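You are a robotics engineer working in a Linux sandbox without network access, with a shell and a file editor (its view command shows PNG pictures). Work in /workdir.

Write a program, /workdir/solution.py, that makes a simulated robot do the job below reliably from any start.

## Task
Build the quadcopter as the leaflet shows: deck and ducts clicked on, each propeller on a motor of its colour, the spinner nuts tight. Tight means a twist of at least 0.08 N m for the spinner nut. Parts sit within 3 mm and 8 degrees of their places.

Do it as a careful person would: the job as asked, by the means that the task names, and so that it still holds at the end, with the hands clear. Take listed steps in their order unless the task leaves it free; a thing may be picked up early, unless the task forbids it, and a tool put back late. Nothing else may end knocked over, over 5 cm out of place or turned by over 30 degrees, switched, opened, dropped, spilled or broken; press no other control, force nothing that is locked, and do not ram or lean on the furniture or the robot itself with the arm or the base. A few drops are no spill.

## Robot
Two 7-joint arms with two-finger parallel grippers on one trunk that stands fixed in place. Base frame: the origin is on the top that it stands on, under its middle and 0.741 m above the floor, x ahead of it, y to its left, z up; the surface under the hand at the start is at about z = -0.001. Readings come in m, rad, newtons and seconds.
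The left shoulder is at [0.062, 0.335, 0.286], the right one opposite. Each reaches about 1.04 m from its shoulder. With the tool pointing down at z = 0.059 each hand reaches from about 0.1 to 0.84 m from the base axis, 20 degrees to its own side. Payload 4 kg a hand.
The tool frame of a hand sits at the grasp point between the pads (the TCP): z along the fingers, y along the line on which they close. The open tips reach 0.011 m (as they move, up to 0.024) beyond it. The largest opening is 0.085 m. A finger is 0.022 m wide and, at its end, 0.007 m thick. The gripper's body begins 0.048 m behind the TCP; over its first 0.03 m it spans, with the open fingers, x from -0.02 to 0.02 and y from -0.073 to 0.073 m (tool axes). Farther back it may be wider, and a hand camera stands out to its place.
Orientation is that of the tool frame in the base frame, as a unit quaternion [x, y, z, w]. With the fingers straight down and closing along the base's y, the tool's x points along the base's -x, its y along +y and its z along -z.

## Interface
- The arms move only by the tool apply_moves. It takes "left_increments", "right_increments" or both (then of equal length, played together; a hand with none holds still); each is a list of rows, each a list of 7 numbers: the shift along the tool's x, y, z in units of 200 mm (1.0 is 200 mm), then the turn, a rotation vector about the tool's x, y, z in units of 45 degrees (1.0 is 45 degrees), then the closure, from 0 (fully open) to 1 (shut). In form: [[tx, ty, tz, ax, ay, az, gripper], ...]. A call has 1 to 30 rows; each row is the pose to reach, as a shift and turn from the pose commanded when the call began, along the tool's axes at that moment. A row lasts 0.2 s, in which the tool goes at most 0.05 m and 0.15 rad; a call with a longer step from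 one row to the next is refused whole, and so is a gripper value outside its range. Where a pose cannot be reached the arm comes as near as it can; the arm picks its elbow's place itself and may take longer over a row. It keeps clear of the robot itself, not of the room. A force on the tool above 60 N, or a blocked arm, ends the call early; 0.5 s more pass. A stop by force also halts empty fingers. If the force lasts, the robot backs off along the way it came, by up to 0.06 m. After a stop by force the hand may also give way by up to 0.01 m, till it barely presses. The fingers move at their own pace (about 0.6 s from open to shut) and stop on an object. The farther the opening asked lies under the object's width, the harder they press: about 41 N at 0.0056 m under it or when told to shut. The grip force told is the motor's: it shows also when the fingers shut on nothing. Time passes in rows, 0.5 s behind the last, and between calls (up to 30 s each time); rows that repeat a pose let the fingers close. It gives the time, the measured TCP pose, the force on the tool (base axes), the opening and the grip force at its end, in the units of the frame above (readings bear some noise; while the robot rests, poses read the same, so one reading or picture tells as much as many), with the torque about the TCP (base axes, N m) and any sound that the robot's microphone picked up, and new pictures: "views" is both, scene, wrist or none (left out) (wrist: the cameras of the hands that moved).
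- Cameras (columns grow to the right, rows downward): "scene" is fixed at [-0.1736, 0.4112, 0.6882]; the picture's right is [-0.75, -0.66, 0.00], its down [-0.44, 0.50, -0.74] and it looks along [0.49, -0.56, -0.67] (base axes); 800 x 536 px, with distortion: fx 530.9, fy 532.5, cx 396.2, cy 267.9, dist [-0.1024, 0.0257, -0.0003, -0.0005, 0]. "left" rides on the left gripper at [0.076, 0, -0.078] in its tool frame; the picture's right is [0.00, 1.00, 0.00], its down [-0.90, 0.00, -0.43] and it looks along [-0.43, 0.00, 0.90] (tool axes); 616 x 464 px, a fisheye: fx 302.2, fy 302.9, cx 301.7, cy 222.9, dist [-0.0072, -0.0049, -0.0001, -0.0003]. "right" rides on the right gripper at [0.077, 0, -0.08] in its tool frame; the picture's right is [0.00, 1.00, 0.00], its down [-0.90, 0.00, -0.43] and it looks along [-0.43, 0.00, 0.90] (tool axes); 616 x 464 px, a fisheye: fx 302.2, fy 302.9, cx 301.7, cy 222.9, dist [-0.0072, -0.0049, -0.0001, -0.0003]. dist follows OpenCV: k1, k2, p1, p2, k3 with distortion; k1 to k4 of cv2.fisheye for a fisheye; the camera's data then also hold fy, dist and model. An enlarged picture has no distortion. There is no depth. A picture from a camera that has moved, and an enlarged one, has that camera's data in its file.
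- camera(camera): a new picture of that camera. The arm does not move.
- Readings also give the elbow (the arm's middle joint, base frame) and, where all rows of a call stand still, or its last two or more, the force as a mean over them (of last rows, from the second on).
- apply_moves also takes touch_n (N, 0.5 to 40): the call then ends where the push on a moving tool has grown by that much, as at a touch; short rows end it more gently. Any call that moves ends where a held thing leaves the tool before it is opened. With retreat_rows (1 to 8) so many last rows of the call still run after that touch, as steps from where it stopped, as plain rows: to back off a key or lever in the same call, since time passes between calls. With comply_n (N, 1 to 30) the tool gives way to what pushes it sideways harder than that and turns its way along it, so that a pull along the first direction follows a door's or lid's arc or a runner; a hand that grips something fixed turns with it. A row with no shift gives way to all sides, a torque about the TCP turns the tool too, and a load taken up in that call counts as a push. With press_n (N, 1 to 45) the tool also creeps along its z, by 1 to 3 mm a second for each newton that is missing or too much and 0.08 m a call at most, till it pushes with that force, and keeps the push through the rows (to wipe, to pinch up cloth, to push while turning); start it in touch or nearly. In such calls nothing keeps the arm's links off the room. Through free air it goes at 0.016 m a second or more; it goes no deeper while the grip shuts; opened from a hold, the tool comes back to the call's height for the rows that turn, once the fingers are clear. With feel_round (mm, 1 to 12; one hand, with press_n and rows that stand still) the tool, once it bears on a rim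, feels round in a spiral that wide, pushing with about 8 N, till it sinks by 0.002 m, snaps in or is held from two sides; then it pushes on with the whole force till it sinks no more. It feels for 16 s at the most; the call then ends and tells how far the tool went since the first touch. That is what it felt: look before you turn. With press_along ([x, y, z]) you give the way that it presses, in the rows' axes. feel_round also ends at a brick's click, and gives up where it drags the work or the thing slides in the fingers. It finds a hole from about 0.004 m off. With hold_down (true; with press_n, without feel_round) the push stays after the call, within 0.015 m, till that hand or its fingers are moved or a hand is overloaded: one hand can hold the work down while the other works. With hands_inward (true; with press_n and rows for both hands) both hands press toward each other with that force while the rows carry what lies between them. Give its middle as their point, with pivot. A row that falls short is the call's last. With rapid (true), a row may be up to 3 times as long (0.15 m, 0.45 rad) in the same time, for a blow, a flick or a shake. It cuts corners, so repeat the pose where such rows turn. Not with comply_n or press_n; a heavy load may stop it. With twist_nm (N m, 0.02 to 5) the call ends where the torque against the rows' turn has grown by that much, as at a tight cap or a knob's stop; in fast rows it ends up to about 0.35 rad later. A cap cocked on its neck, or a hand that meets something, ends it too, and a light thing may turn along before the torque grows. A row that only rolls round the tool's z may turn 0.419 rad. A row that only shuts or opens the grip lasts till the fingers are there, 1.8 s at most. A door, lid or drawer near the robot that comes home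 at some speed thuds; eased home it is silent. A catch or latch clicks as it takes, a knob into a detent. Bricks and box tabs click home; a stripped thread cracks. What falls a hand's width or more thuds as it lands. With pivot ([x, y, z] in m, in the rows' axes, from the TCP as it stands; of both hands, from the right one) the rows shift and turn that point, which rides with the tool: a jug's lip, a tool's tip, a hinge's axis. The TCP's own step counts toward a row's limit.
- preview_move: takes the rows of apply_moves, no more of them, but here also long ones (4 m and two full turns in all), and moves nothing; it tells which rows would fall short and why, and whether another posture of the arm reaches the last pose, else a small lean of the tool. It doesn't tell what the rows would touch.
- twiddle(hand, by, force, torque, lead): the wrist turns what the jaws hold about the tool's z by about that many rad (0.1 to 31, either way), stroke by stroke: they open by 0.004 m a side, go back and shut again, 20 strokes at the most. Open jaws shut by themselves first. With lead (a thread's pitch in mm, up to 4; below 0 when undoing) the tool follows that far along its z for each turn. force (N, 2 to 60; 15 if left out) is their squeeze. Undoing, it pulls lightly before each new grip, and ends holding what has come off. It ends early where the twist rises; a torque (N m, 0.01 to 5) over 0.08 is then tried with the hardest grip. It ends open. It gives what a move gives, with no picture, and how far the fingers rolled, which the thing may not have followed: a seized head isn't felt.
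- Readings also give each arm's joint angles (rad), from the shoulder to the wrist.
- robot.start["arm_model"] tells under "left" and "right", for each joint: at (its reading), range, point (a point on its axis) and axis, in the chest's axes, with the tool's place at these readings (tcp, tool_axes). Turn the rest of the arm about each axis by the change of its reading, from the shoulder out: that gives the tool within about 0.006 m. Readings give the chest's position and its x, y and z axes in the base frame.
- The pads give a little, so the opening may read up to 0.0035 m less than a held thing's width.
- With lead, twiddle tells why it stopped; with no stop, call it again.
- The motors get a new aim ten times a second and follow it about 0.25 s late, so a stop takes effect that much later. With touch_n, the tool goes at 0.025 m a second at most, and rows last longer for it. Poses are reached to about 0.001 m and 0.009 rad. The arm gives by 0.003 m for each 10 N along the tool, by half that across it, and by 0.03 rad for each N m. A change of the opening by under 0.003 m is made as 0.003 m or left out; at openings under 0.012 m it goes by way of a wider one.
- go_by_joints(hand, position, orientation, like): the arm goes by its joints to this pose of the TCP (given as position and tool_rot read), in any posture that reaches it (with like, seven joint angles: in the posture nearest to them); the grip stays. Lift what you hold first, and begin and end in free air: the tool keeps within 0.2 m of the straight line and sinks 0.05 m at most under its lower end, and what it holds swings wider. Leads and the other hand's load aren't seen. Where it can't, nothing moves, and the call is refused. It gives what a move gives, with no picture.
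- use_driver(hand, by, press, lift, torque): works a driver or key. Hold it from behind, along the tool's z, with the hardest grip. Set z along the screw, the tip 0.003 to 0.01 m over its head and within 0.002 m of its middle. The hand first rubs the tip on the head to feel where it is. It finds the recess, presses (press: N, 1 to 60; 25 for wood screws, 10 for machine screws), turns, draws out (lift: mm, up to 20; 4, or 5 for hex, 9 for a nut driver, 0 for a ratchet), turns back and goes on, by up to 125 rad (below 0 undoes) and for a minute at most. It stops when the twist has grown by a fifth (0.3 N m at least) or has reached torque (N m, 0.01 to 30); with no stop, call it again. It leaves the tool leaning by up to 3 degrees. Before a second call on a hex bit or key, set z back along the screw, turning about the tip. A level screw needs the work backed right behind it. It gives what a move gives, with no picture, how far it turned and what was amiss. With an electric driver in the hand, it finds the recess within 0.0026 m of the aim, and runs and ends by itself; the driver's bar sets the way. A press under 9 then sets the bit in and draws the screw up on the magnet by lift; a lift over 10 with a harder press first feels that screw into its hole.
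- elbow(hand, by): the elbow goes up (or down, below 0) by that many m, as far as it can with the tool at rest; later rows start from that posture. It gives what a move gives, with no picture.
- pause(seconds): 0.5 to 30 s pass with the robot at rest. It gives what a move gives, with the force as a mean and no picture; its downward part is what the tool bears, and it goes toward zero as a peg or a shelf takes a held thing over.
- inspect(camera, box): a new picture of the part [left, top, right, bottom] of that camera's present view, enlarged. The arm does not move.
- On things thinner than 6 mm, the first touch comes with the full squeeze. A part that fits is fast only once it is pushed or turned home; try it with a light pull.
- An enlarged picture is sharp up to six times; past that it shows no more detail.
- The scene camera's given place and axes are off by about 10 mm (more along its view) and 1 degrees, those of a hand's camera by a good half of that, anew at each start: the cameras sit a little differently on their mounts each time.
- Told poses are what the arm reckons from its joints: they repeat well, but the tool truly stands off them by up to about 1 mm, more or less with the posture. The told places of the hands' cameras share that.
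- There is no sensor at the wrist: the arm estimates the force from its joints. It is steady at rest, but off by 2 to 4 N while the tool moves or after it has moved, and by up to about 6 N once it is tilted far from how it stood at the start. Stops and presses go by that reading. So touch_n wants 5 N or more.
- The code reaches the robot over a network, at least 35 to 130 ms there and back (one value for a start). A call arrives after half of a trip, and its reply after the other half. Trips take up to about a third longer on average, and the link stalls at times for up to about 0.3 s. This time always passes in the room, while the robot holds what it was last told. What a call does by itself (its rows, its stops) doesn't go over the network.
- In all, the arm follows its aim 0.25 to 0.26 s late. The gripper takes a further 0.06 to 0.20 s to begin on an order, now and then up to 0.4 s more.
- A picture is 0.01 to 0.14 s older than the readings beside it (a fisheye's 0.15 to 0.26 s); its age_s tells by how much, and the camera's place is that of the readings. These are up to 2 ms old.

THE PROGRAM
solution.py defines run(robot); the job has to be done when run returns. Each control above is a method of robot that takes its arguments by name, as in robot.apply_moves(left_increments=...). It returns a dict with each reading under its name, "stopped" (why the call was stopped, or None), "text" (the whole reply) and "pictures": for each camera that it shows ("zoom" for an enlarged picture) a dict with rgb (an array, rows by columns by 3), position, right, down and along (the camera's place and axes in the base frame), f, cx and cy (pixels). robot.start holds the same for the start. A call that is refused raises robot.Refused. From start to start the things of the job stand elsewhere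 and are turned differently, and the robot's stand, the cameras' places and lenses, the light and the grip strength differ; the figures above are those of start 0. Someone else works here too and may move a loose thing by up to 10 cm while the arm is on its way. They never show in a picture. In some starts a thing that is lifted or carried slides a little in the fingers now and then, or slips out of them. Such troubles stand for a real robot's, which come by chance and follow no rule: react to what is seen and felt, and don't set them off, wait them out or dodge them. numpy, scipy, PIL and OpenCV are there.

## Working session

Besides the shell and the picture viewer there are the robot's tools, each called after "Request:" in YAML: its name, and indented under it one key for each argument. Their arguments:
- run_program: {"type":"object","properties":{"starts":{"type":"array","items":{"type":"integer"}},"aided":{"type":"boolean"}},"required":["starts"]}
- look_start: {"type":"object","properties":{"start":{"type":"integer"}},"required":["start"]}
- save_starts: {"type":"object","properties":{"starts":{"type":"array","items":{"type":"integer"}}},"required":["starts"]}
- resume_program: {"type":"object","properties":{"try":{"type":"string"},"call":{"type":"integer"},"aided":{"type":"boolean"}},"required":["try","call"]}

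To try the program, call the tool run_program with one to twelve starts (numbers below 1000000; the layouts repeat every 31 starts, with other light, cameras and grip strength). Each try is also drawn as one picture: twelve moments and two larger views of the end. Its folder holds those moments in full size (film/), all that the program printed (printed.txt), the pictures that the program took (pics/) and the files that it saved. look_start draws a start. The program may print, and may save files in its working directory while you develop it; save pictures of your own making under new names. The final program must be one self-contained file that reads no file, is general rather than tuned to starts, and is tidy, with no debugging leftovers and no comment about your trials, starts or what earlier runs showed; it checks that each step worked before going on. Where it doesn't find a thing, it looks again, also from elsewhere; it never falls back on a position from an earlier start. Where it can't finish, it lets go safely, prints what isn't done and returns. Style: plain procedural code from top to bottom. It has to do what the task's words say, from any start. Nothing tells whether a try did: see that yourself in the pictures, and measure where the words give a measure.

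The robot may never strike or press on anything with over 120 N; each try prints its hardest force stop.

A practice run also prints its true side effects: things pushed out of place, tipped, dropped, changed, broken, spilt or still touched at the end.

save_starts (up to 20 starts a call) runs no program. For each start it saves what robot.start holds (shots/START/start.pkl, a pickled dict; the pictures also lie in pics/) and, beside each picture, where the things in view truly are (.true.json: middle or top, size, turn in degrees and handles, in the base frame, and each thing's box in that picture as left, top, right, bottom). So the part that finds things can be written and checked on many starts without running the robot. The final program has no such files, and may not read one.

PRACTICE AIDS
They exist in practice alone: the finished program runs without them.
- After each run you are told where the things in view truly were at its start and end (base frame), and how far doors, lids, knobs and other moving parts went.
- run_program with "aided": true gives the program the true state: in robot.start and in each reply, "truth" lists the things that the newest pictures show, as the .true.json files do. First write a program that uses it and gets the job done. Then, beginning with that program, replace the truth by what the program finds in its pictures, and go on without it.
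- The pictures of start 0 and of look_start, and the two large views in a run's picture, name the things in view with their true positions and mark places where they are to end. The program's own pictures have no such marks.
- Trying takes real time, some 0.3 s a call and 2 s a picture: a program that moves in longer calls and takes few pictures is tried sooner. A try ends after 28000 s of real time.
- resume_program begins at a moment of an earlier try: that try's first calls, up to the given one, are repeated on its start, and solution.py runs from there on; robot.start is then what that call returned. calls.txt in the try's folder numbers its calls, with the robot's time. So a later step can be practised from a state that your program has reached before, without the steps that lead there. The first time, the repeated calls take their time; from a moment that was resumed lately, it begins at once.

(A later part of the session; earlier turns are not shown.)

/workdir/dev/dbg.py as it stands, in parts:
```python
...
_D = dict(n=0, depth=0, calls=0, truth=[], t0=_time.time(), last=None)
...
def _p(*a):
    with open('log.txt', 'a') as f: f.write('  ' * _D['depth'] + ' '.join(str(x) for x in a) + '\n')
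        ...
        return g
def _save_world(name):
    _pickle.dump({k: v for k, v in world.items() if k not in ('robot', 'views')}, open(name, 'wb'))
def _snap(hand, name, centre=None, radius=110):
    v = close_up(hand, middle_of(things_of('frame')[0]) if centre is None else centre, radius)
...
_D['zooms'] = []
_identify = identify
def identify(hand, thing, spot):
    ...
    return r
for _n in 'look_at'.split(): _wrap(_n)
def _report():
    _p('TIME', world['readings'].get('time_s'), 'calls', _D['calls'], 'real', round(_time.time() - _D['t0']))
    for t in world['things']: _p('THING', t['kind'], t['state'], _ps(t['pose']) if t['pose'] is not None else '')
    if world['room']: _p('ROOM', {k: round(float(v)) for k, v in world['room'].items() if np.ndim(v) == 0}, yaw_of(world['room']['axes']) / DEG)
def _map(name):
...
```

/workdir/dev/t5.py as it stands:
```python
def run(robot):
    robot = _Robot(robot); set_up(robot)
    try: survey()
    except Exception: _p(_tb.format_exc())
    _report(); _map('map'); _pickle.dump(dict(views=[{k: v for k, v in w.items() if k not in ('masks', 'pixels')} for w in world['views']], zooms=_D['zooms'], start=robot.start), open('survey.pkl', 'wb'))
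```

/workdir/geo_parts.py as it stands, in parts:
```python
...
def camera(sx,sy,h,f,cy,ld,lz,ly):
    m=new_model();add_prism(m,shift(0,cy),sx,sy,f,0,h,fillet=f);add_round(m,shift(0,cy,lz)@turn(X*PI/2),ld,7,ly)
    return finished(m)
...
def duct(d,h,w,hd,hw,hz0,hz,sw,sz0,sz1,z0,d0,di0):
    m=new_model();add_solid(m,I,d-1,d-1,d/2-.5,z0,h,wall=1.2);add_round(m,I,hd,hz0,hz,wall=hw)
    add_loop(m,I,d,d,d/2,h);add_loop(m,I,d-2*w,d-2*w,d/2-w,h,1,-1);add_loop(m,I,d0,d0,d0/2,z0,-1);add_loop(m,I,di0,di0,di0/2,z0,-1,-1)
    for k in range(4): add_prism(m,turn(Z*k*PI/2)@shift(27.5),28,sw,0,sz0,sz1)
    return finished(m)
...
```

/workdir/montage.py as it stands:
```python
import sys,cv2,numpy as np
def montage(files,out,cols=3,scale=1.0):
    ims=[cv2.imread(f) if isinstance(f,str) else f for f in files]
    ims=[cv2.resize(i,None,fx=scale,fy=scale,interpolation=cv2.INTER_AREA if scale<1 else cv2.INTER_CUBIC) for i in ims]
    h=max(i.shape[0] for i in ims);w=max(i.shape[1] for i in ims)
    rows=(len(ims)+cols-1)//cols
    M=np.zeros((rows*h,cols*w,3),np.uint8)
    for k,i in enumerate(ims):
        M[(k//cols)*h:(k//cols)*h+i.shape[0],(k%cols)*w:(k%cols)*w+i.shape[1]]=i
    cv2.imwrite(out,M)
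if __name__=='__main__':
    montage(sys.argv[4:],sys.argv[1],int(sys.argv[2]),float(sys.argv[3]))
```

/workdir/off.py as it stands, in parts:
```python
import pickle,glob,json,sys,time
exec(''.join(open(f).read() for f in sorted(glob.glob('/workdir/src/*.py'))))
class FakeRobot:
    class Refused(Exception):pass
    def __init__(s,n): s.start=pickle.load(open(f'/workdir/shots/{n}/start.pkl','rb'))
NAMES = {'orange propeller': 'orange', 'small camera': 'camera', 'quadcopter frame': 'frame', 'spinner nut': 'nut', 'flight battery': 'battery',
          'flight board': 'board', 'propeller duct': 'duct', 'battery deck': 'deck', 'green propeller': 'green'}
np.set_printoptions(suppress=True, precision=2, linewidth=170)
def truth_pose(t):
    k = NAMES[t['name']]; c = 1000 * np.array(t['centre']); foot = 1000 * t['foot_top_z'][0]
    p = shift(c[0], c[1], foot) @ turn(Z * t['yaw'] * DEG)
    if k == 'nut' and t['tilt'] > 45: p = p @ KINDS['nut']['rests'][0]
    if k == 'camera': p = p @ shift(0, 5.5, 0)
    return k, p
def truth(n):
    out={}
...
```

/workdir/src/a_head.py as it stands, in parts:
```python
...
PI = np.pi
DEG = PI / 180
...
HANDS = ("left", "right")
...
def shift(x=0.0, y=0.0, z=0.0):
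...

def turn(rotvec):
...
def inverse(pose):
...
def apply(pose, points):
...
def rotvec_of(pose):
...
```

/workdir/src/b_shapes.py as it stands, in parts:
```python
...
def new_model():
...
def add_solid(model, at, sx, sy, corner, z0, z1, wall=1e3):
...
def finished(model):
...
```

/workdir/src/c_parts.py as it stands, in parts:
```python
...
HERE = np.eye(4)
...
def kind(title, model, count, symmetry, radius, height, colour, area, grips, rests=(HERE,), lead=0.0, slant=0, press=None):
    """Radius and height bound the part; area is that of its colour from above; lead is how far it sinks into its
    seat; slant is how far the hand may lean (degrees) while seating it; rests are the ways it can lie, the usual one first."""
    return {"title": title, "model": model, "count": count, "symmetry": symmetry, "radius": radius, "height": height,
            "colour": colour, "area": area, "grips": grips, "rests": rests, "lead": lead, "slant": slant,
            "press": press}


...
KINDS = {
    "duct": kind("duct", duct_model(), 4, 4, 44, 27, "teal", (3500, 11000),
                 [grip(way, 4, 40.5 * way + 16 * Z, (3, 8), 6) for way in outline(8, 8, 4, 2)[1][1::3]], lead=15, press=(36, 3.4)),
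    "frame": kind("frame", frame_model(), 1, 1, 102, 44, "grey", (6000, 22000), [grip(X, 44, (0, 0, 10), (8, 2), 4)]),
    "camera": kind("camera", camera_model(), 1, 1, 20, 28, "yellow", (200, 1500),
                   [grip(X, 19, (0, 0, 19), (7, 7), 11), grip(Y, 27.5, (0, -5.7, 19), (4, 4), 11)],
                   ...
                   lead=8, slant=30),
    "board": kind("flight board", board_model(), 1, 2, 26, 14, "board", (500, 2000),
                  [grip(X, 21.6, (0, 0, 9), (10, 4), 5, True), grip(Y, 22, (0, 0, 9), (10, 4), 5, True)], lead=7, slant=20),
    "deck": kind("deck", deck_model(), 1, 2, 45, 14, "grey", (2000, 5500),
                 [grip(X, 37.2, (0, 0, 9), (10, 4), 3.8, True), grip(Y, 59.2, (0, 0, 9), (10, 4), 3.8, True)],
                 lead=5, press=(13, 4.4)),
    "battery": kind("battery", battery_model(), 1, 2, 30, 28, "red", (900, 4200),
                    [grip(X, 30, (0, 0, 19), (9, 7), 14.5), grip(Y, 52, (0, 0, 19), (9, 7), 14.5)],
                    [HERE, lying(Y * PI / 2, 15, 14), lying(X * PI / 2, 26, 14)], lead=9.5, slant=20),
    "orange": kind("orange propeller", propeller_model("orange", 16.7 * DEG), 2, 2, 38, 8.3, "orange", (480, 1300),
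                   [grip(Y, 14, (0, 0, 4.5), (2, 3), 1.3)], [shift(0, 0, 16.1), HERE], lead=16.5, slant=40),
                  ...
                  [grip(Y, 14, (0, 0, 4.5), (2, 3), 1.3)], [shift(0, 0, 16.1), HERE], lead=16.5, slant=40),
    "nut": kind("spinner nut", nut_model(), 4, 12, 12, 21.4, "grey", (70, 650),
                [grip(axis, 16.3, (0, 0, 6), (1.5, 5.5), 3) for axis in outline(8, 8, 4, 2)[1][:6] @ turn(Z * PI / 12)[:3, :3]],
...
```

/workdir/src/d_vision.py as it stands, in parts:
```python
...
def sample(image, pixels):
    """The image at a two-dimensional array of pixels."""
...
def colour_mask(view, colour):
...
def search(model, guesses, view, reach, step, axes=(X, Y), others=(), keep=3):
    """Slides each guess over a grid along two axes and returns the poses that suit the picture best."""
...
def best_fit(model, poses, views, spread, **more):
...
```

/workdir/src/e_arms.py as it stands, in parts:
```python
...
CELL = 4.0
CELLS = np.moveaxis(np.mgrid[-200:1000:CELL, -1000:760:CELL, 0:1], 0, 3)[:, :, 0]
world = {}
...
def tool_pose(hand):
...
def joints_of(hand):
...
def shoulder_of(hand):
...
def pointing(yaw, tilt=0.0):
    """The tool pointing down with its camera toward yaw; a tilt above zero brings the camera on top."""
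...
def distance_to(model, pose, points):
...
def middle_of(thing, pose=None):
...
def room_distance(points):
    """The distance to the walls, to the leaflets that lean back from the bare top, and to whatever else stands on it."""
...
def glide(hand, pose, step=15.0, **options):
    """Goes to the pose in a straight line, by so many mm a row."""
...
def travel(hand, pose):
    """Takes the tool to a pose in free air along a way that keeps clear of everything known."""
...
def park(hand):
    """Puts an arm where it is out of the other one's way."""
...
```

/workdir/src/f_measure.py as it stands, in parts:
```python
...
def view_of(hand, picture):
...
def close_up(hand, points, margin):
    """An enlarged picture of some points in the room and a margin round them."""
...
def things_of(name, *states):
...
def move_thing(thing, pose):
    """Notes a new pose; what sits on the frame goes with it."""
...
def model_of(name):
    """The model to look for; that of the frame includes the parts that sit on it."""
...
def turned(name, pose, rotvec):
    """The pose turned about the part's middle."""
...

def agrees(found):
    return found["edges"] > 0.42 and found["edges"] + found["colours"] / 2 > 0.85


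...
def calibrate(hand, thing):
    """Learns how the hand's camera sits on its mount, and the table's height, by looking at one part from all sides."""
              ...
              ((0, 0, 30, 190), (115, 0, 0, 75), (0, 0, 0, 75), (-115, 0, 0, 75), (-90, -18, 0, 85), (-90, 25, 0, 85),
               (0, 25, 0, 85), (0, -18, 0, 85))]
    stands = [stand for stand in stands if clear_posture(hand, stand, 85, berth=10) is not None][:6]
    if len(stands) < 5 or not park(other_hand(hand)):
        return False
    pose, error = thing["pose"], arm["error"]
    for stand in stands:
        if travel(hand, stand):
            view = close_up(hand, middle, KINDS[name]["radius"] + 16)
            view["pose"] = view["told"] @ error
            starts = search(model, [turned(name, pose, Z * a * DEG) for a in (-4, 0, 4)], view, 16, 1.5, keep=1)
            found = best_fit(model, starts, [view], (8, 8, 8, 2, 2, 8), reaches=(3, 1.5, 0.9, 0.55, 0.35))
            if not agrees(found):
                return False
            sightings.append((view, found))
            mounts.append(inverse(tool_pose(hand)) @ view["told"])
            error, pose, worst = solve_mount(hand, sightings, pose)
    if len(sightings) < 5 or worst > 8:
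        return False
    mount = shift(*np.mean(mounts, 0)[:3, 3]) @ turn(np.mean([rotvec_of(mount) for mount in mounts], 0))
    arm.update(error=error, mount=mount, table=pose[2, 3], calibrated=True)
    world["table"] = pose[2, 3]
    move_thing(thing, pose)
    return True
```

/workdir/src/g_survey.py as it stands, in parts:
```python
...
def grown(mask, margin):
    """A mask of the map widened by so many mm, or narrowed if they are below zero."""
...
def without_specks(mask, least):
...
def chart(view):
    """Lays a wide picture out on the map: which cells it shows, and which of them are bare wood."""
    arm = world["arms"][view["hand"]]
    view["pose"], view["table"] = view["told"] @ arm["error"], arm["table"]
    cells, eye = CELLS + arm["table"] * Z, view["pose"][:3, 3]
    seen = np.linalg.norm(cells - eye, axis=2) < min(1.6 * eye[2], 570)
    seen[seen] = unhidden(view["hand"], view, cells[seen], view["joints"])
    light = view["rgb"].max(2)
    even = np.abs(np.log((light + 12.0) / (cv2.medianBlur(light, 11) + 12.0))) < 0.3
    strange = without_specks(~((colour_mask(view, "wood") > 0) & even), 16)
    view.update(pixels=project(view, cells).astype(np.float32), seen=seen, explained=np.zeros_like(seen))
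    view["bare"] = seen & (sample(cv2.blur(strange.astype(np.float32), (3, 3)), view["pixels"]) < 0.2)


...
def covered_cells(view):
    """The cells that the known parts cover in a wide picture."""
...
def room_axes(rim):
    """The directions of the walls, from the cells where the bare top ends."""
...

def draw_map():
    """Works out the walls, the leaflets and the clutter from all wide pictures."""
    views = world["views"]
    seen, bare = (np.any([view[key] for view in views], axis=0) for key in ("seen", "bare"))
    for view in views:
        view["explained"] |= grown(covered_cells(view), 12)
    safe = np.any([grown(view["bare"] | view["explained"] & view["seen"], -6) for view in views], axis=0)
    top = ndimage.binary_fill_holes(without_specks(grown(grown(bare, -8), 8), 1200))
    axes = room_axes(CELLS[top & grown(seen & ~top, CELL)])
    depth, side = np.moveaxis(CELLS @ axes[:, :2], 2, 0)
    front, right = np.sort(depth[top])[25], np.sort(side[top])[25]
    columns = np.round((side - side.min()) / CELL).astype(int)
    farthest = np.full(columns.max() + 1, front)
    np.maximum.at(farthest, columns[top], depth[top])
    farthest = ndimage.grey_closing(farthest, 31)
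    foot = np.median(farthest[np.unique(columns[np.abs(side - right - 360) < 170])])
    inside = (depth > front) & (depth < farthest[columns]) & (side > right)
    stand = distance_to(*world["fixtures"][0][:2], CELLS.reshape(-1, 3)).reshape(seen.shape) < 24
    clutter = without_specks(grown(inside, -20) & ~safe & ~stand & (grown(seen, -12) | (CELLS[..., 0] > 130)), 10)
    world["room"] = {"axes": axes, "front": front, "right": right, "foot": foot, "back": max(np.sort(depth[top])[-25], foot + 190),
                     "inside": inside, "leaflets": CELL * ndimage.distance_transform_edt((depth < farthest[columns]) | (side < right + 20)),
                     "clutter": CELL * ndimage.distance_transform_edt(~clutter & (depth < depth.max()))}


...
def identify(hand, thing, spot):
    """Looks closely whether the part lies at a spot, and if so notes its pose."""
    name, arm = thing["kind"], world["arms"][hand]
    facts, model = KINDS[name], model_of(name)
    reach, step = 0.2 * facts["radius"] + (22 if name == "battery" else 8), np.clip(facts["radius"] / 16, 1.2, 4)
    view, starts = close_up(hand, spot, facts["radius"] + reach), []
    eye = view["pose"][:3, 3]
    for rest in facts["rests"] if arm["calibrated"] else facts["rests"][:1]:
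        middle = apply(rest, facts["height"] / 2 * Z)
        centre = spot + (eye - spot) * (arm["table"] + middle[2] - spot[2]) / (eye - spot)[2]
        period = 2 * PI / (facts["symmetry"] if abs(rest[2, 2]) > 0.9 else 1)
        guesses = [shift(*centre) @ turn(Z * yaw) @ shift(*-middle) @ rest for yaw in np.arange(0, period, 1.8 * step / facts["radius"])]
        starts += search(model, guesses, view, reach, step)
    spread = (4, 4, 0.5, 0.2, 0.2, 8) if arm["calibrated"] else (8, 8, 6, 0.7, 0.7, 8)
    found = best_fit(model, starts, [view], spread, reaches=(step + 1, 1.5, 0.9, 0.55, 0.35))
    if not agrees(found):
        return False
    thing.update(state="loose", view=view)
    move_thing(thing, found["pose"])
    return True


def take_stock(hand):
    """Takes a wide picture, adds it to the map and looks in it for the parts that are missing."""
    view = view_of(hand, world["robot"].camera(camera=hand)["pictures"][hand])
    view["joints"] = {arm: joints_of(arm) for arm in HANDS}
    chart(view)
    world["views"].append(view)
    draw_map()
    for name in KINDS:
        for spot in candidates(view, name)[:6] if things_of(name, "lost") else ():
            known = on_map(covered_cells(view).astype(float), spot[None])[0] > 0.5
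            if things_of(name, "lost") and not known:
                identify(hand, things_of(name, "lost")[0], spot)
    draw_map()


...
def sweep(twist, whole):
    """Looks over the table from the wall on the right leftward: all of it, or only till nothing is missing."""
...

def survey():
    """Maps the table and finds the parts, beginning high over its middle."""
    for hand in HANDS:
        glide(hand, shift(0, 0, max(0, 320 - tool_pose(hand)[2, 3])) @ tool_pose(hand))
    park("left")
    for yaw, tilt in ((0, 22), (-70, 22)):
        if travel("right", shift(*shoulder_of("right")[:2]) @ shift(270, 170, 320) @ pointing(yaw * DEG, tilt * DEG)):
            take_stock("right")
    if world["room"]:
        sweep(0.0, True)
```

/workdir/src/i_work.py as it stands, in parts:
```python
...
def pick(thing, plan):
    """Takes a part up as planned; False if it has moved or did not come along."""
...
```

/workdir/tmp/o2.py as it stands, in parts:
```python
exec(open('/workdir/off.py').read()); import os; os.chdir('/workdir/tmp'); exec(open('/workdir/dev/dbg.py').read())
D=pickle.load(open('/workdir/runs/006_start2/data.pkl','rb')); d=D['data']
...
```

View /workdir/tmp/m.png

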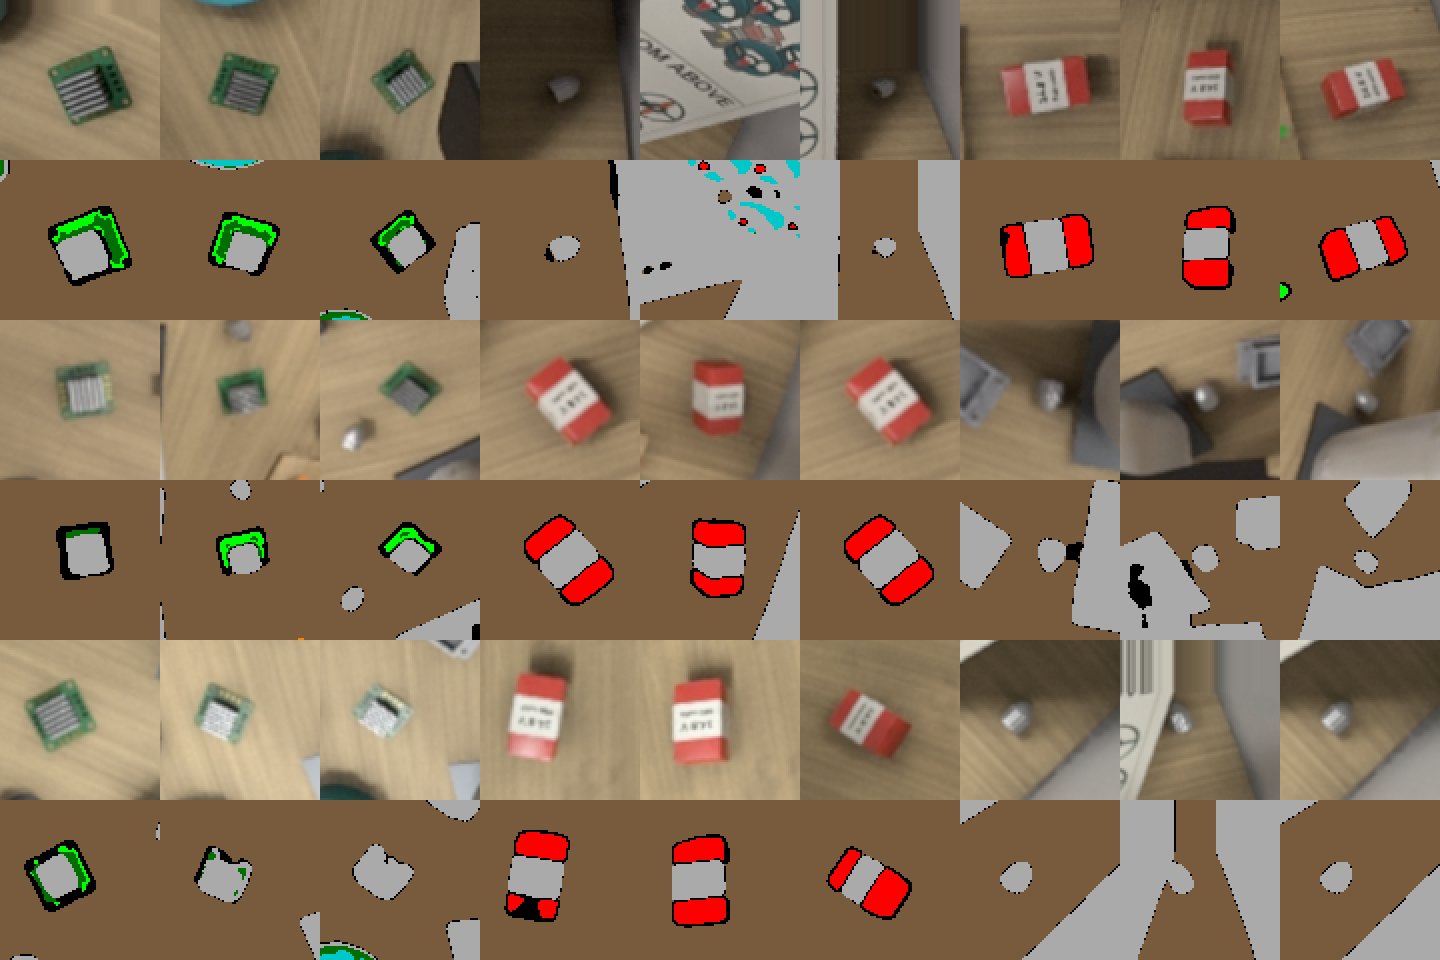

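```bash
cd /workdir && python3 - <<'E'
s=open('src/c_parts.py').read()
for a,b in (('"teal", (3500, 11000)','"teal", (4500, 12500)'),('"grey", (6000, 22000)','"grey", (8000, 50000)'),('(200, 1500)','(400, 2100)'),('"board", (500, 2000)','"grey", (1150, 2900)'),
            ('(2000, 5500)','(2900, 6000)'),('(900, 4200)','(900, 4800)'),('(480, 1300)','(650, 1900)'),('(70, 650)','(150, 1000)')):
    assert a in s; s=s.replace(a,b)
s=s.replace('area is that of its colour from above','area bounds its outline on the map')
open('src/c_parts.py','w').write(s)

s=open('src/g_survey.py').read()
s=s.replace('''    view["pose"], view["table"] = view["told"] @ arm["error"], arm["table"]
''','''    view.update(pose=view["told"] @ arm["error"], table=arm["table"], doubt=0 if arm["calibrated"] else 12)
''')
i=s.index('def draw_map'); j=s.index('def take_stock')
s=s[:i]+'''def extremes(pick, lanes, values, mask, default):
    """For each lane of the map, the least or greatest value among its cells in the mask."""
    result = np.full(lanes.max() + 1, float(default))
    pick.at(result, lanes[mask], values[mask])
    return result


def draw_map():
    """Works out the walls, the leaflets and the clutter from all wide pictures."""
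    views = world["views"]
    for view in views:
        view["explained"] |= grown(covered_cells(view), 10 + view["doubt"]) & view["seen"]
    seen, bare = (np.any([view[key] for view in views], axis=0) for key in ("seen", "bare"))
    safe = np.any([grown(view["bare"] | view["explained"], -4 - view["doubt"]) for view in views], axis=0)
    top = ndimage.binary_fill_holes(without_specks(grown(grown(bare | safe, -8), 8), 1200))
    axes = room_axes(CELLS[top & grown(seen & ~top, CELL)])
    depth, side = np.moveaxis(CELLS @ axes[:, :2], 2, 0)
    rows, columns = (np.round((values - values.min()) / CELL).astype(int) for values in (depth, side))
    front = np.sort(depth[top])[25]
    right = np.percentile(extremes(np.minimum, rows, side, top, 1e4)[np.unique(rows[top])], 35)
    farthest = ndimage.grey_closing(extremes(np.maximum, columns, depth, top, front), 31)
    foot = np.percentile(farthest[np.unique(columns[top & (np.abs(side - right - 360) < 170)])], 35)
    first_gap = extremes(np.minimum, columns, depth, ~top & (depth > foot - 4), 1e4)
    open_top = depth < ndimage.grey_closing(np.minimum(first_gap, foot + 195), 15)[columns]
    stand = distance_to(*world["fixtures"][0][:2], CELLS.reshape(-1, 3)).reshape(seen.shape) < 24
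    clutter = grown(open_top & (depth > front) & (side > right), -20 - max(view["doubt"] for view in views)) & ~safe & ~stand
    clutter = without_specks(clutter & (grown(seen, -28) | (CELLS[..., 0] > 130)), 6)
    world["room"] = {"axes": axes, "front": front, "right": right, "foot": foot,
                     "back": np.clip(np.sort(depth[top])[-25], foot + 150, foot + 195),
                     "inside": (depth > front) & (depth < farthest[columns]) & (side > right),
                     "leaflets": CELL * ndimage.distance_transform_edt(open_top | (side < right + 70) | (depth > foot + 150)),
                     "clutter": CELL * ndimage.distance_transform_edt(~clutter)}


# ---------------------------------------------------------------- finding the parts

def candidates(view, name):
    """The places where a wide picture shows something of such a part's size and colour, the nearest first."""
    facts, eye = KINDS[name], view["pose"][:3, 3]
    unknown = grown(view["seen"], -8) & world["room"]["inside"] & ~grown(covered_cells(view), 4)
    coloured = sample(colour_mask(view, facts["colour"]), view["pixels"]) > 127
    level, spots = apply(facts["rests"][0], facts["height"] / 2 * Z)[2], []
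    for mask in (~view["bare"], coloured):
        solid = grown(grown(ndimage.binary_fill_holes(mask & unknown), -CELL), CELL)
        count, labels, stats, centres = cv2.connectedComponentsWithStats(solid.astype(np.uint8))
        for k in range(1, count):
            spot = CELLS[0, 0] + np.r_[CELL * centres[k, ::-1], view["table"]]
            spot += (eye - spot) * level / (eye - spot)[2]
            sized = facts["area"][0] < stats[k, cv2.CC_STAT_AREA] * CELL ** 2 < facts["area"][1]
            if sized and coloured[labels == k].mean() > 0.1 and all(np.linalg.norm(spot - other) > 12 for other in spots):
                spots.append(spot)
    return sorted(spots, key=lambda spot: np.linalg.norm(spot - eye))


def recognise(view, thing, spot):
    """Tells from an enlarged picture whether the part lies at a spot, and if so notes its pose."""
    name, arm = thing["kind"], world["arms"][view["hand"]]
    facts, model, eye = KINDS[name], model_of(name), view["pose"][:3, 3]
    step, starts = np.clip(facts["radius"] / 16, 1.2, 4), []
    for rest in facts["rests"] if arm["calibrated"] else facts["rests"][:1]:
        middle = apply(rest, facts["height"] / 2 * Z)
        centre = spot + (eye - spot) * (arm["table"] + middle[2] - spot[2]) / (eye - spot)[2]
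        period = 2 * PI / (facts["symmetry"] if abs(rest[2, 2]) > 0.9 else 1)
        yaws = np.arange(0, period, 1.8 * step / facts["radius"])
        starts += search(model, [shift(*centre) @ turn(Z * yaw) @ shift(*-middle) @ rest for yaw in yaws], view,
                         0.2 * facts["radius"] + 8, step)
    spread = (4, 4, 0.2, 0.1, 0.1, 8) if arm["calibrated"] else (8, 8, 1, 0.5, 0.5, 8)
    found = best_fit(model, starts, [view], spread, reaches=(step + 1, 1.5, 0.9, 0.55, 0.35))
    if not agrees(found, 0.68 if name == "nut" else 0.58):
        return False
    thing.update(state="loose", view=view)
    move_thing(thing, found["pose"])
    return True


'''+s[j:]
s=s.replace('''                identify(hand, things_of(name, "lost")[0], spot)''','''                recognise(close_up(hand, spot, 1.2 * KINDS[name]["radius"] + 8), things_of(name, "lost")[0], spot)''')
i=s.index('def survey')
s=s[:i]+'''def reconsider(hand):
    """Reads a camera's earlier pictures again, once its mount is known."""
    for thing in things_of(None, "loose"):
        view = thing["view"]
        if view["hand"] == hand:
            middle = apply(inverse(view["pose"]), middle_of(thing))
            view["pose"], thing["state"] = view["told"] @ world["arms"][hand]["error"], "lost"
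            recognise(view, thing, apply(view["pose"], middle))
    for view in world["views"]:
        chart(view)
    draw_map()


def add_holder():
    """Notes the wooden board with pegs that the propellers come on."""
    pegs = np.array([thing["pose"][:3, 3] for name in ("orange", "green") for thing in things_of(name, "loose")
                     if thing["pose"][2, 3] > world["table"] + 8])
    if len(pegs) > 1:
        along = np.linalg.svd(pegs - pegs.mean(0))[2][0]
        pose = shift(*pegs.mean(0)[:2], world["table"]) @ turn(Z * np.arctan2(along[1], along[0]))
        model = new_model()
        add_solid(model, HERE, 2 * np.abs(apply(inverse(pose), pegs)[:, 0]).max() + 42, 88, 0, 0, 8)
        for x, y, _ in apply(inverse(pose), pegs):
            add_solid(model, shift(x, y), 6, 6, 3, 8, 28)
        world["fixtures"].append((finished(model), pose, 1))


def survey():
    """Maps the table, beginning high over its middle, finds the parts and calibrates the cameras on a duct."""
    for hand in HANDS:
        glide(hand, shift(0, 0, max(0, 320 - tool_pose(hand)[2, 3])) @ tool_pose(hand))
    park("left")
    for yaw in (0, -70):
        if travel("right", shift(*shoulder_of("right")[:2]) @ shift(270, 170, 320) @ pointing(yaw * DEG, 22 * DEG)):
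            take_stock("right")
    if not world["room"]:
        return
    sweep(0.0, True)
    for hand in ("right", "left") * 2:
        ducts = things_of("duct", "loose")
        places = np.array([middle_of(duct) for duct in ducts]).reshape(-1, 3)
        reach = np.linalg.norm((places - shoulder_of(hand))[:, :2], axis=1)
        for k in np.argsort(0.3 * np.abs(reach - 430) - np.minimum(room_distance(places), 220)):
            if not world["arms"][hand]["calibrated"] and calibrate(hand, ducts[k]):
                reconsider(hand)
        sweep(1.2, False)
    add_holder()
'''
open('src/g_survey.py','w').write(s)

s=open('src/f_measure.py').read()
s=s.replace('''def agrees(found):
    return found["edges"] > 0.42 and''','''def agrees(found, least=0.42):
    return found["edges"] > least and''')
s=s.replace('''            view = close_up(hand, middle, KINDS[name]["radius"] + 16)
            view["pose"] = view["told"] @ error
            starts = search(model, [turned(name, pose, Z * a * DEG) for a in (-4, 0, 4)], view, 16, 1.5, keep=1)
            found = best_fit(model, starts, [view], (8, 8, 8, 2, 2, 8), reaches=(3, 1.5, 0.9, 0.55, 0.35))
            if not agrees(found):
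                return False
''','''            view = close_up(hand, middle_of(thing, pose), KINDS[name]["radius"] + 24)
            view["pose"] = view["told"] @ error
            guesses = [shift(0, 0, z) @ turned(name, pose, Z * a * DEG) for a in (-3, 3) for z in (-9, 0, 9)]
            starts = search(model, guesses, view, 28, 2, keep=1)
            found = best_fit(model, starts, [view], (8, 8, 8, 2, 2, 8), reaches=(3, 1.5, 0.9, 0.55, 0.35))
            if not agrees(found):
                thing["state"] = "lost"
                return False
''')
s=s.replace('''    world["table"] = pose[2, 3]
    move_thing(thing, pose)
''','''    world["table"] = np.mean([arm["table"] for arm in world["arms"].values() if arm["calibrated"]])
''')
open('src/f_measure.py','w').write(s)

s=open('dev/dbg.py').read()
i=s.index('_identify = identify'); j=s.index("for _n in 'look_at'")
s=s[:i]+'''_recognise = recognise
def recognise(view, thing, spot):
    t = _time.time(); r = _recognise(view, thing, spot); _p('recognise', view['hand'], thing['kind'], spot, r, f'{_time.time()-t:.1f}s')
    _D['zooms'].append((thing['kind'], spot, r, {k: v for k, v in view.items() if k != 'masks'}))
    return r
'''+s[j:]
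s=s.replace("'look_at'.split()","'look_at reconsider sweep'.split()")
s=s.replace('''if k not in ('robot', 'views')}, open(name, 'wb'))''','''if k not in ('robot', 'views')}, open(name, 'wb'))''').replace('''def _save_world(name):
''','''def _save_world(name):
    for t in world['things']: t.pop('view', None)
''')
s=s.replace("    if world['room']: _p(","    for h, a in world['arms'].items(): _p('ARM', h, a['calibrated'], a['error'][:3, 3], 1000 * rotvec_of(a['error']), round(a['table'], 2))\n    if world['room']: _p(")
open('dev/dbg.py','w').write(s)
s=open('dev/t5.py').read()+"    _save_world('world.pkl')\n"
open('dev/t5.py','w').write(s)
E
cat > sv.py <<'E'
# survey summary: python3 sv.py RUNPREFIX
exec(open('/workdir/off.py').read()); import re
for d in sorted(glob.glob(f'/workdir/runs/{sys.argv[1]}_start*'),key=lambda d:int(d.split('start')[1])):
    n=int(d.split('start')[1]); L=open(d+'/log.txt').read(); W=pickle.load(open(d+'/world.pkl','rb'))
    fits=re.findall(r'fit (\d+) (\S+) e(\S+) c(\S+) (\w+).*\n *recognise',L)
    ok=sorted((f for f in fits if f[4]=='ok'),key=lambda f:f[2]); no=sorted((f for f in fits if f[4]!='ok'),key=lambda f:f[2])
    errs=[]
    for t in truth(n%31):
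        if t['name'] in NAMES:
            k,p=truth_pose(t); m=apply(p,KINDS[k]['height']/2*Z)
            errs.append((round(min([np.linalg.norm((middle_of(x)-m)[:2]) for x in W['things'] if x['kind']==k and x['state']!='lost'],default=999),1),k))
    print(n,re.findall('TIME.*',L)[0],'lost',[t['kind'] for t in W['things'] if t['state']=='lost'],'cal',[(a['calibrated'],round(float(a['table']),1)) for a in W['arms'].values()],'worst',[(float(a),b) for a,b in sorted(errs)[-2:]])
    print('    weak ok',[' '.join(f[:4]) for f in ok[:2]],len(no),'NO, best',[' '.join(f[:4]) for f in no[-2:]],'looks',L.count('< look_at True'),L.count('< look_at False'),'travelF',L.count('< travel False'),'calF',L.count('< calibrate False'),'STOP',L.count('STOP'),'Error' in L)
E
python3 build.py dbg t5
```

```text
1737 lines
```

Request:
run_program:
  starts: [3,5,7]

```text
start 3: the program ran to its end; ended at 186 s after 88 calls; force stops 0; side effects: none; picture: runs/016_start3/film.png
truly, at the start (base frame, m): quadcopter frame middle [0.38, -0.046, 0.021], turned -69.0 degrees; flight board middle [0.188, -0.117, 0.006], turned -122.0 degrees; small camera middle [0.521, -0.058, 0.013], turned -96.0 degrees; flight battery middle [0.506, -0.285, 0.013], turned 19.0 degrees; orange propeller middle [0.381, -0.21, 0.019], turned -78.0 degrees; green propeller middle [0.422, -0.201, 0.019], turned -78.0 degrees; green propeller middle [0.463, -0.192, 0.019], turned -78.0 degrees; orange propeller middle [0.504, -0.183, 0.019], turned -78.0 degrees; battery deck middle [0.319, -0.342, 0.006], turned -125.0 degrees; propeller duct middle [0.219, 0.255, 0.012], turned 180.0 degrees; propeller duct middle [0.2, -0.011, 0.012], turned -72.0 degrees; propeller duct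 middle [0.572, 0.268, 0.012], turned 46.0 degrees; propeller duct middle [0.323, 0.126, 0.012], turned -65.0 degrees; spinner nut middle [0.172, -0.235, 0.007], turned 71.0 degrees; spinner nut middle [0.5, 0.056, 0.007], turned 81.0 degrees; spinner nut middle [0.703, -0.289, 0.007], turned -51.0 degrees
truly, at the end (base frame, m): quadcopter frame middle [0.38, -0.046, 0.021], turned -69.0 degrees; flight board middle [0.188, -0.117, 0.006], turned -122.0 degrees; small camera middle [0.521, -0.058, 0.013], turned -96.0 degrees; flight battery middle [0.506, -0.285, 0.013], turned 19.0 degrees; orange propeller middle [0.381, -0.21, 0.019], turned -78.0 degrees; green propeller middle [0.422, -0.201, 0.019], turned -78.0 degrees; green propeller middle [0.463, -0.192, 0.019], turned -78.0 degrees; orange propeller middle [0.504, -0.183, 0.019], turned -78.0 degrees; battery deck middle [0.319, -0.342, 0.006], turned -125.0 degrees; propeller duct middle [0.219, 0.255, 0.012], turned 180.0 degrees; propeller duct middle [0.2, -0.011, 0.012], turned -72.0 degrees; propeller duct middle [0.572, 0.268, 0.012], turned 46.0 degrees; propeller duct middle [0.323, 0.126, 0.012], turned -65.0 degrees; spinner nut middle [0.172, -0.235, 0.007], turned 71.0 degrees; spinner nut middle [0.5, 0.056, 0.007], turned 81.0 degrees; spinner nut middle [0.703, -0.289, 0.007], turned -51.0 degrees

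start 5: the program ran to its end; ended at 174 s after 127 calls; force stops 0; side effects: none; picture: runs/016_start5/film.png
truly, at the start (base frame, m): quadcopter frame middle [0.323, -0.305, 0.015], turned -97.0 degrees; flight board middle [0.18, -0.342, 0.0], turned -73.0 degrees; small camera middle [0.237, -0.563, 0.007], turned -101.0 degrees; flight battery middle [0.404, -0.582, 0.007], turned 99.0 degrees; orange propeller middle [0.235, -0.454, 0.013], turned -103.0 degrees; green propeller middle [0.275, -0.463, 0.013], turned -103.0 degrees; green propeller middle [0.316, -0.473, 0.013], turned -103.0 degrees; orange propeller middle [0.357, -0.483, 0.013], turned -103.0 degrees; battery deck middle [0.064, -0.477, 0.0], turned -27.0 degrees; propeller duct middle [0.333, 0.021, 0.007], turned -99.0 degrees; propeller duct middle [0.108, -0.145, 0.007], turned 178.0 degrees; propeller duct middle [0.438, -0.071, 0.007], turned 22.0 degrees; propeller duct middle [0.259, -0.099, 0.007], turned 51.0 degrees; spinner nut middle [0.073, -0.405, 0.001], turned -5.0 degrees; spinner nut middle [0.168, -0.282, 0.001], turned -53.0 degrees; spinner nut middle [0.433, -0.33, 0.001], turned -100.0 degrees
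truly, at the end (base frame, m): quadcopter frame middle [0.323, -0.305, 0.015], turned -97.0 degrees; flight board middle [0.18, -0.342, 0.0], turned -73.0 degrees; small camera middle [0.237, -0.563, 0.007], turned -101.0 degrees; flight battery middle [0.404, -0.582, 0.007], turned 99.0 degrees; orange propeller middle [0.235, -0.454, 0.013], turned -103.0 degrees; green propeller middle [0.275, -0.463, 0.013], turned -103.0 degrees; green propeller middle [0.316, -0.473, 0.013], turned -103.0 degrees; orange propeller middle [0.357, -0.483, 0.013], turned -103.0 degrees; battery deck middle [0.064, -0.477, 0.0], turned -27.0 degrees; propeller duct middle [0.333, 0.021, 0.007], turned -99.0 degrees; propeller duct middle [0.108, -0.145, 0.007], turned 178.0 degrees; propeller duct middle [0.438, -0.071, 0.007], turned 22.0 degrees; propeller duct middle [0.259, -0.099, 0.007], turned 51.0 degrees; spinner nut middle [0.073, -0.405, 0.001], turned -5.0 degrees; spinner nut middle [0.168, -0.282, 0.001], turned -53.0 degrees; spinner nut middle [0.433, -0.33, 0.001], turned -100.0 degrees

start 7: the program ran to its end; ended at 29 s after 24 calls; force stops 0; side effects: none; picture: runs/016_start7/film.png
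truly, at the start (base frame, m): quadcopter frame middle [0.271, -0.513, 0.021], turned -97.0 degrees; flight board middle [0.157, -0.437, 0.006], turned 44.0 degrees; small camera middle [0.195, -0.631, 0.013], turned 84.0 degrees; flight battery middle [0.052, -0.654, 0.013], turned -18.0 degrees; orange propeller middle [0.236, -0.723, 0.019], turned -92.0 degrees; green propeller middle [0.278, -0.724, 0.019], turned -92.0 degrees; green propeller middle [0.32, -0.725, 0.019], turned -92.0 degrees; orange propeller middle [0.362, -0.726, 0.019], turned -92.0 degrees; battery deck middle [0.096, -0.518, 0.006], turned 45.0 degrees; propeller duct middle [0.257, -0.198, 0.012], turned 78.0 degrees; propeller duct middle [0.221, -0.324, 0.012], turned 36.0 degrees; propeller duct middle [0.489, -0.287, 0.012], turned 8.0 degrees; propeller duct middle [0.355, -0.345, 0.012], turned -110.0 degrees; spinner nut middle [0.404, -0.588, 0.007], turned -128.0 degrees; spinner nut middle [0.398, -0.513, 0.007], turned 96.0 degrees; spinner nut middle [0.147, -0.736, 0.007], turned -78.0 degrees
truly, at the end (base frame, m): quadcopter frame middle [0.271, -0.513, 0.021], turned -97.0 degrees; flight board middle [0.157, -0.437, 0.006], turned 44.0 degrees; small camera middle [0.195, -0.631, 0.013], turned 84.0 degrees; flight battery middle [0.052, -0.654, 0.013], turned -18.0 degrees; orange propeller middle [0.236, -0.723, 0.019], turned -92.0 degrees; green propeller middle [0.278, -0.724, 0.019], turned -92.0 degrees; green propeller middle [0.32, -0.725, 0.019], turned -92.0 degrees; orange propeller middle [0.362, -0.726, 0.019], turned -92.0 degrees; battery deck middle [0.096, -0.518, 0.006], turned 45.0 degrees; propeller duct middle [0.257, -0.198, 0.012],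 turned 78.0 degrees; propeller duct middle [0.221, -0.324, 0.012], turned 36.0 degrees; propeller duct middle [0.489, -0.287, 0.012], turned 8.0 degrees; propeller duct middle [0.355, -0.345, 0.012], turned -110.0 degrees; spinner nut middle [0.404, -0.588, 0.007], turned -128.0 degrees; spinner nut middle [0.398, -0.513, 0.007], turned 96.0 degrees; spinner nut middle [0.147, -0.736, 0.007], turned -78.0 degrees
```

```bash
cd /workdir; python3 sv.py 016; python3 montage.py tmp/m.png 2 1 runs/016_start*/map.png
```

```text
3 TIME 186.0 calls 88 real 149 lost [] cal [(True, -1.3), (True, -0.6)] worst [(1.9, 'duct'), (2.1, 'board')]
    weak ok ['1 duct 0.63 0.85', '4 camera 0.70 0.92'] 0 NO, best [] looks 8 0 travelF 0 calF 0 STOP 0 False
5 TIME 173.7 calls 127 real 182 lost [] cal [(True, -7.4), (True, -6.9)] worst [(2.6, 'orange'), (2.7, 'nut')]
    weak ok ['35 camera 0.59 1.00', '47 duct 0.59 0.76'] 43 NO, best ['54 nut 0.63 0.62', '17 nut 0.64 0.69'] looks 9 0 travelF 0 calF 0 STOP 0 False
7 TIME 22.4 calls 24 real 47 lost ['duct', 'duct', 'frame', 'camera', 'board', 'deck', 'battery', 'orange', 'orange', 'green', 'green', 'nut', 'nut', 'nut', 'nut'] cal [(False, 0.0), (False, 0.0)] worst [(999.0, 'orange'), (999.0, 'orange')]
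    weak ok ['2 duct 0.76 1.00', '1 duct 0.79 1.00'] 14 NO, best ['14 nut 0.53 0.45', '16 nut 0.61 0.73'] looks 0 40 travelF 121 calF 8 STOP 0 False
```

View /workdir/tmp/m.png

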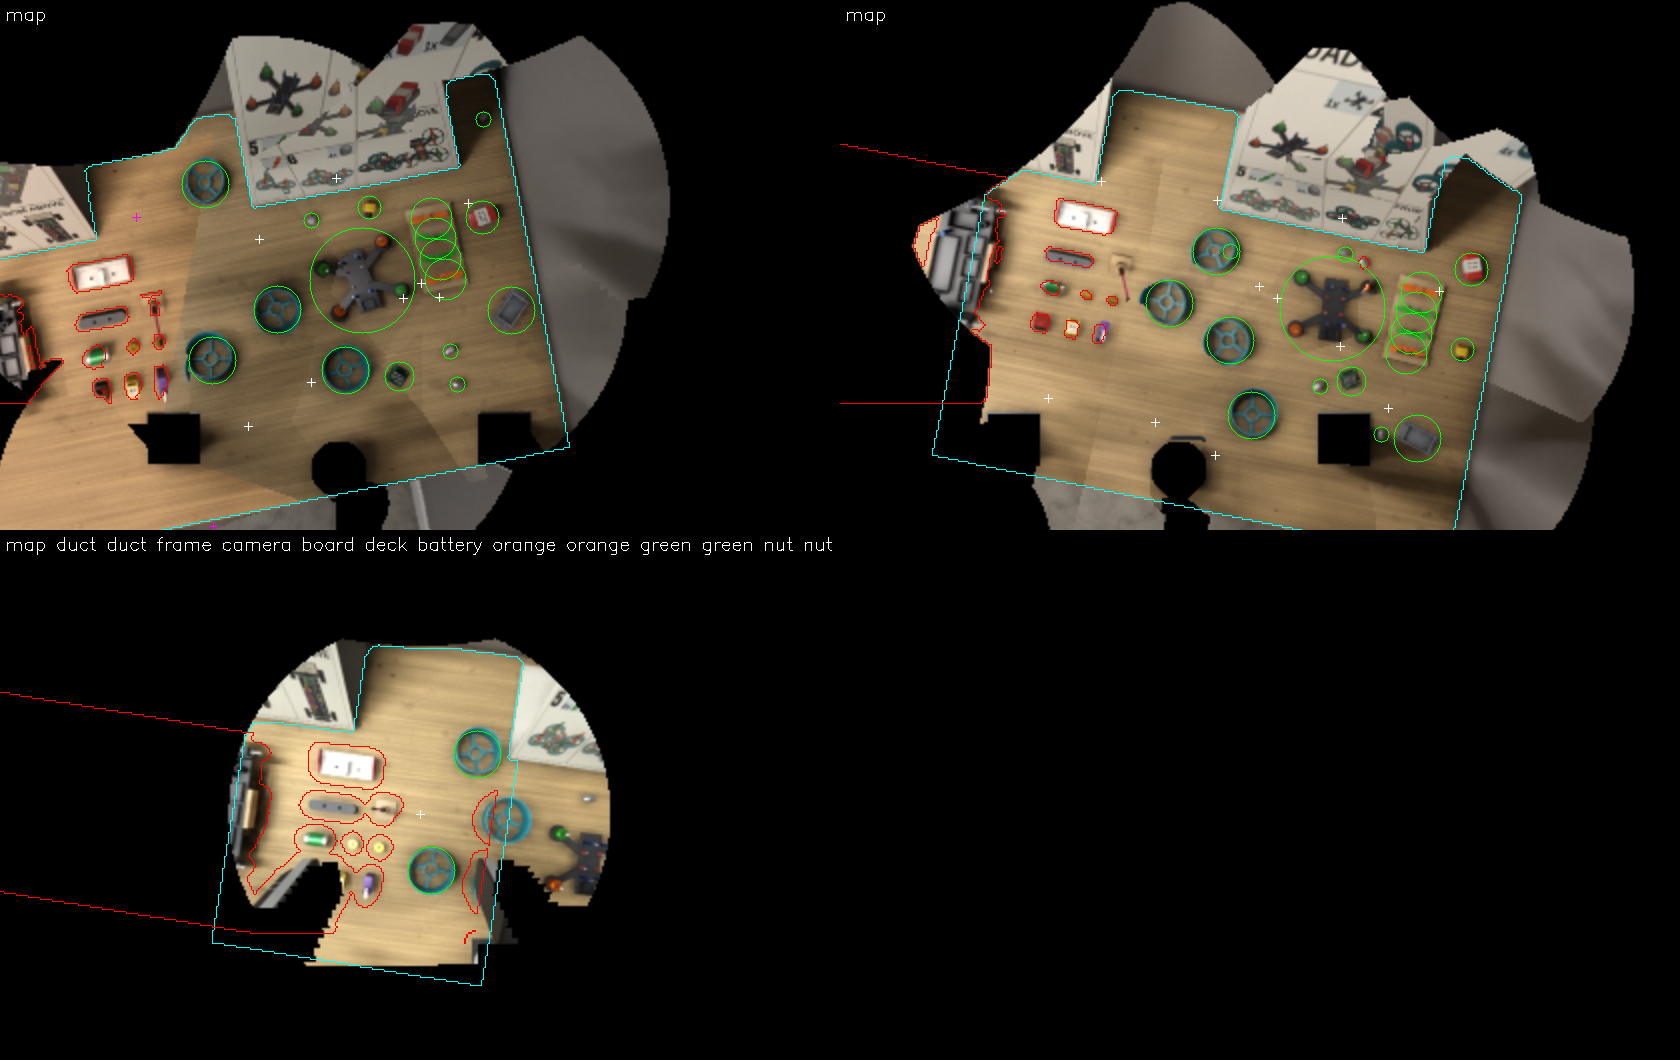

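```bash
cd /workdir && python3 - <<'E'
s=open('src/g_survey.py').read()
s=s.replace('''    safe = np.any([grown(view["bare"] | view["explained"], -4 - view["doubt"]) for view in views], axis=0)
''','''    safe = sum(view["weight"] * (grown(view["bare"] | view["explained"], -6 - view["doubt"]) - 0.5) for view in views) > 0
''')
s=s.replace('''    seen = np.linalg.norm(cells - eye, axis=2) < min(1.6 * eye[2], 570)
''','''    distance = np.linalg.norm(cells - eye, axis=2)
    seen = distance < min(1.6 * eye[2], 570)
''')
s=s.replace('''seen=seen, explained=np.zeros_like(seen))
''','''seen=seen, explained=np.zeros_like(seen),
                weight=(grown(seen, -12 - view["doubt"]) * (400 / distance) ** 6).astype(np.float32))
''')
s=s.replace('''    right = np.percentile(extremes(np.minimum, rows, side, top, 1e4)[np.unique(rows[top])], 35)
''','''    right = np.percentile(extremes(np.minimum, rows, side, top, 1e4)[np.unique(rows[top])], 25)
    right = min(right, shoulder_of("right") @ axes[:, 1] - 100)
''')
s=s.replace('(8, 8, 1, 0.5, 0.5, 8)','(8, 8, 6, 0.7, 0.7, 8)')
s=s.replace('''            if sized and coloured[labels == k].mean() > 0.1 and all(np.linalg.norm(spot - other) > 12 for other in spots):
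                spots.append(spot)
''','''            if sized and all(np.linalg.norm(spot - other) > 12 for other in spots):
                patch = labels == k
                if coloured[patch].mean() > 0.1 and view["bare"][grown(patch, 14) & ~grown(patch, 4)].mean() > 0.4:
                    spots.append(spot)
''')
s=s.replace('''def take_stock(hand):
    """Takes a wide picture, adds it to the map and looks in it for the parts that are missing."""
    view = view_of(hand, world["robot"].camera(camera=hand)["pictures"][hand])
    view["joints"] = {arm: joints_of(arm) for arm in HANDS}
    chart(view)
    world["views"].append(view)
''','''def wide_view(hand):
    view = view_of(hand, world["robot"].camera(camera=hand)["pictures"][hand])
    view["joints"] = {arm: joints_of(arm) for arm in HANDS}
    chart(view)
    world["views"].append(view)
    return view


def take_stock(hand):
    """Takes a wide picture, adds it to the map and looks in it for the parts that are missing."""
    view = wide_view(hand)
''')
s=s.replace('''            take_stock("right")
    if not world["room"]:
        return
''','''            wide_view("right")
    if not world["views"]:
        return
    draw_map()
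''').replace('for yaw in (0, -70):','for yaw in (60, 0, -70):')
open('src/g_survey.py','w').write(s)
E
cat > tmp/o4.py <<'E'
exec(open('/workdir/off.py').read()); import os; os.chdir('/workdir/tmp'); exec(open('/workdir/dev/dbg.py').read())
ims=[]
for d in sys.argv[1:]:
    D=pickle.load(open(f'/workdir/runs/{d}/survey.pkl','rb')); world.clear(); world.update(pickle.load(open(f'/workdir/runs/{d}/world.pkl','rb'))); world['views']=D['views']
    for v in world['views']: chart(v)
    draw_map(); ims.append(_map('m'))
cv2.imwrite('m.png',np.hstack(ims))
E
python3 tmp/o4.py 016_start3 016_start5
```

```text
(no output)
```

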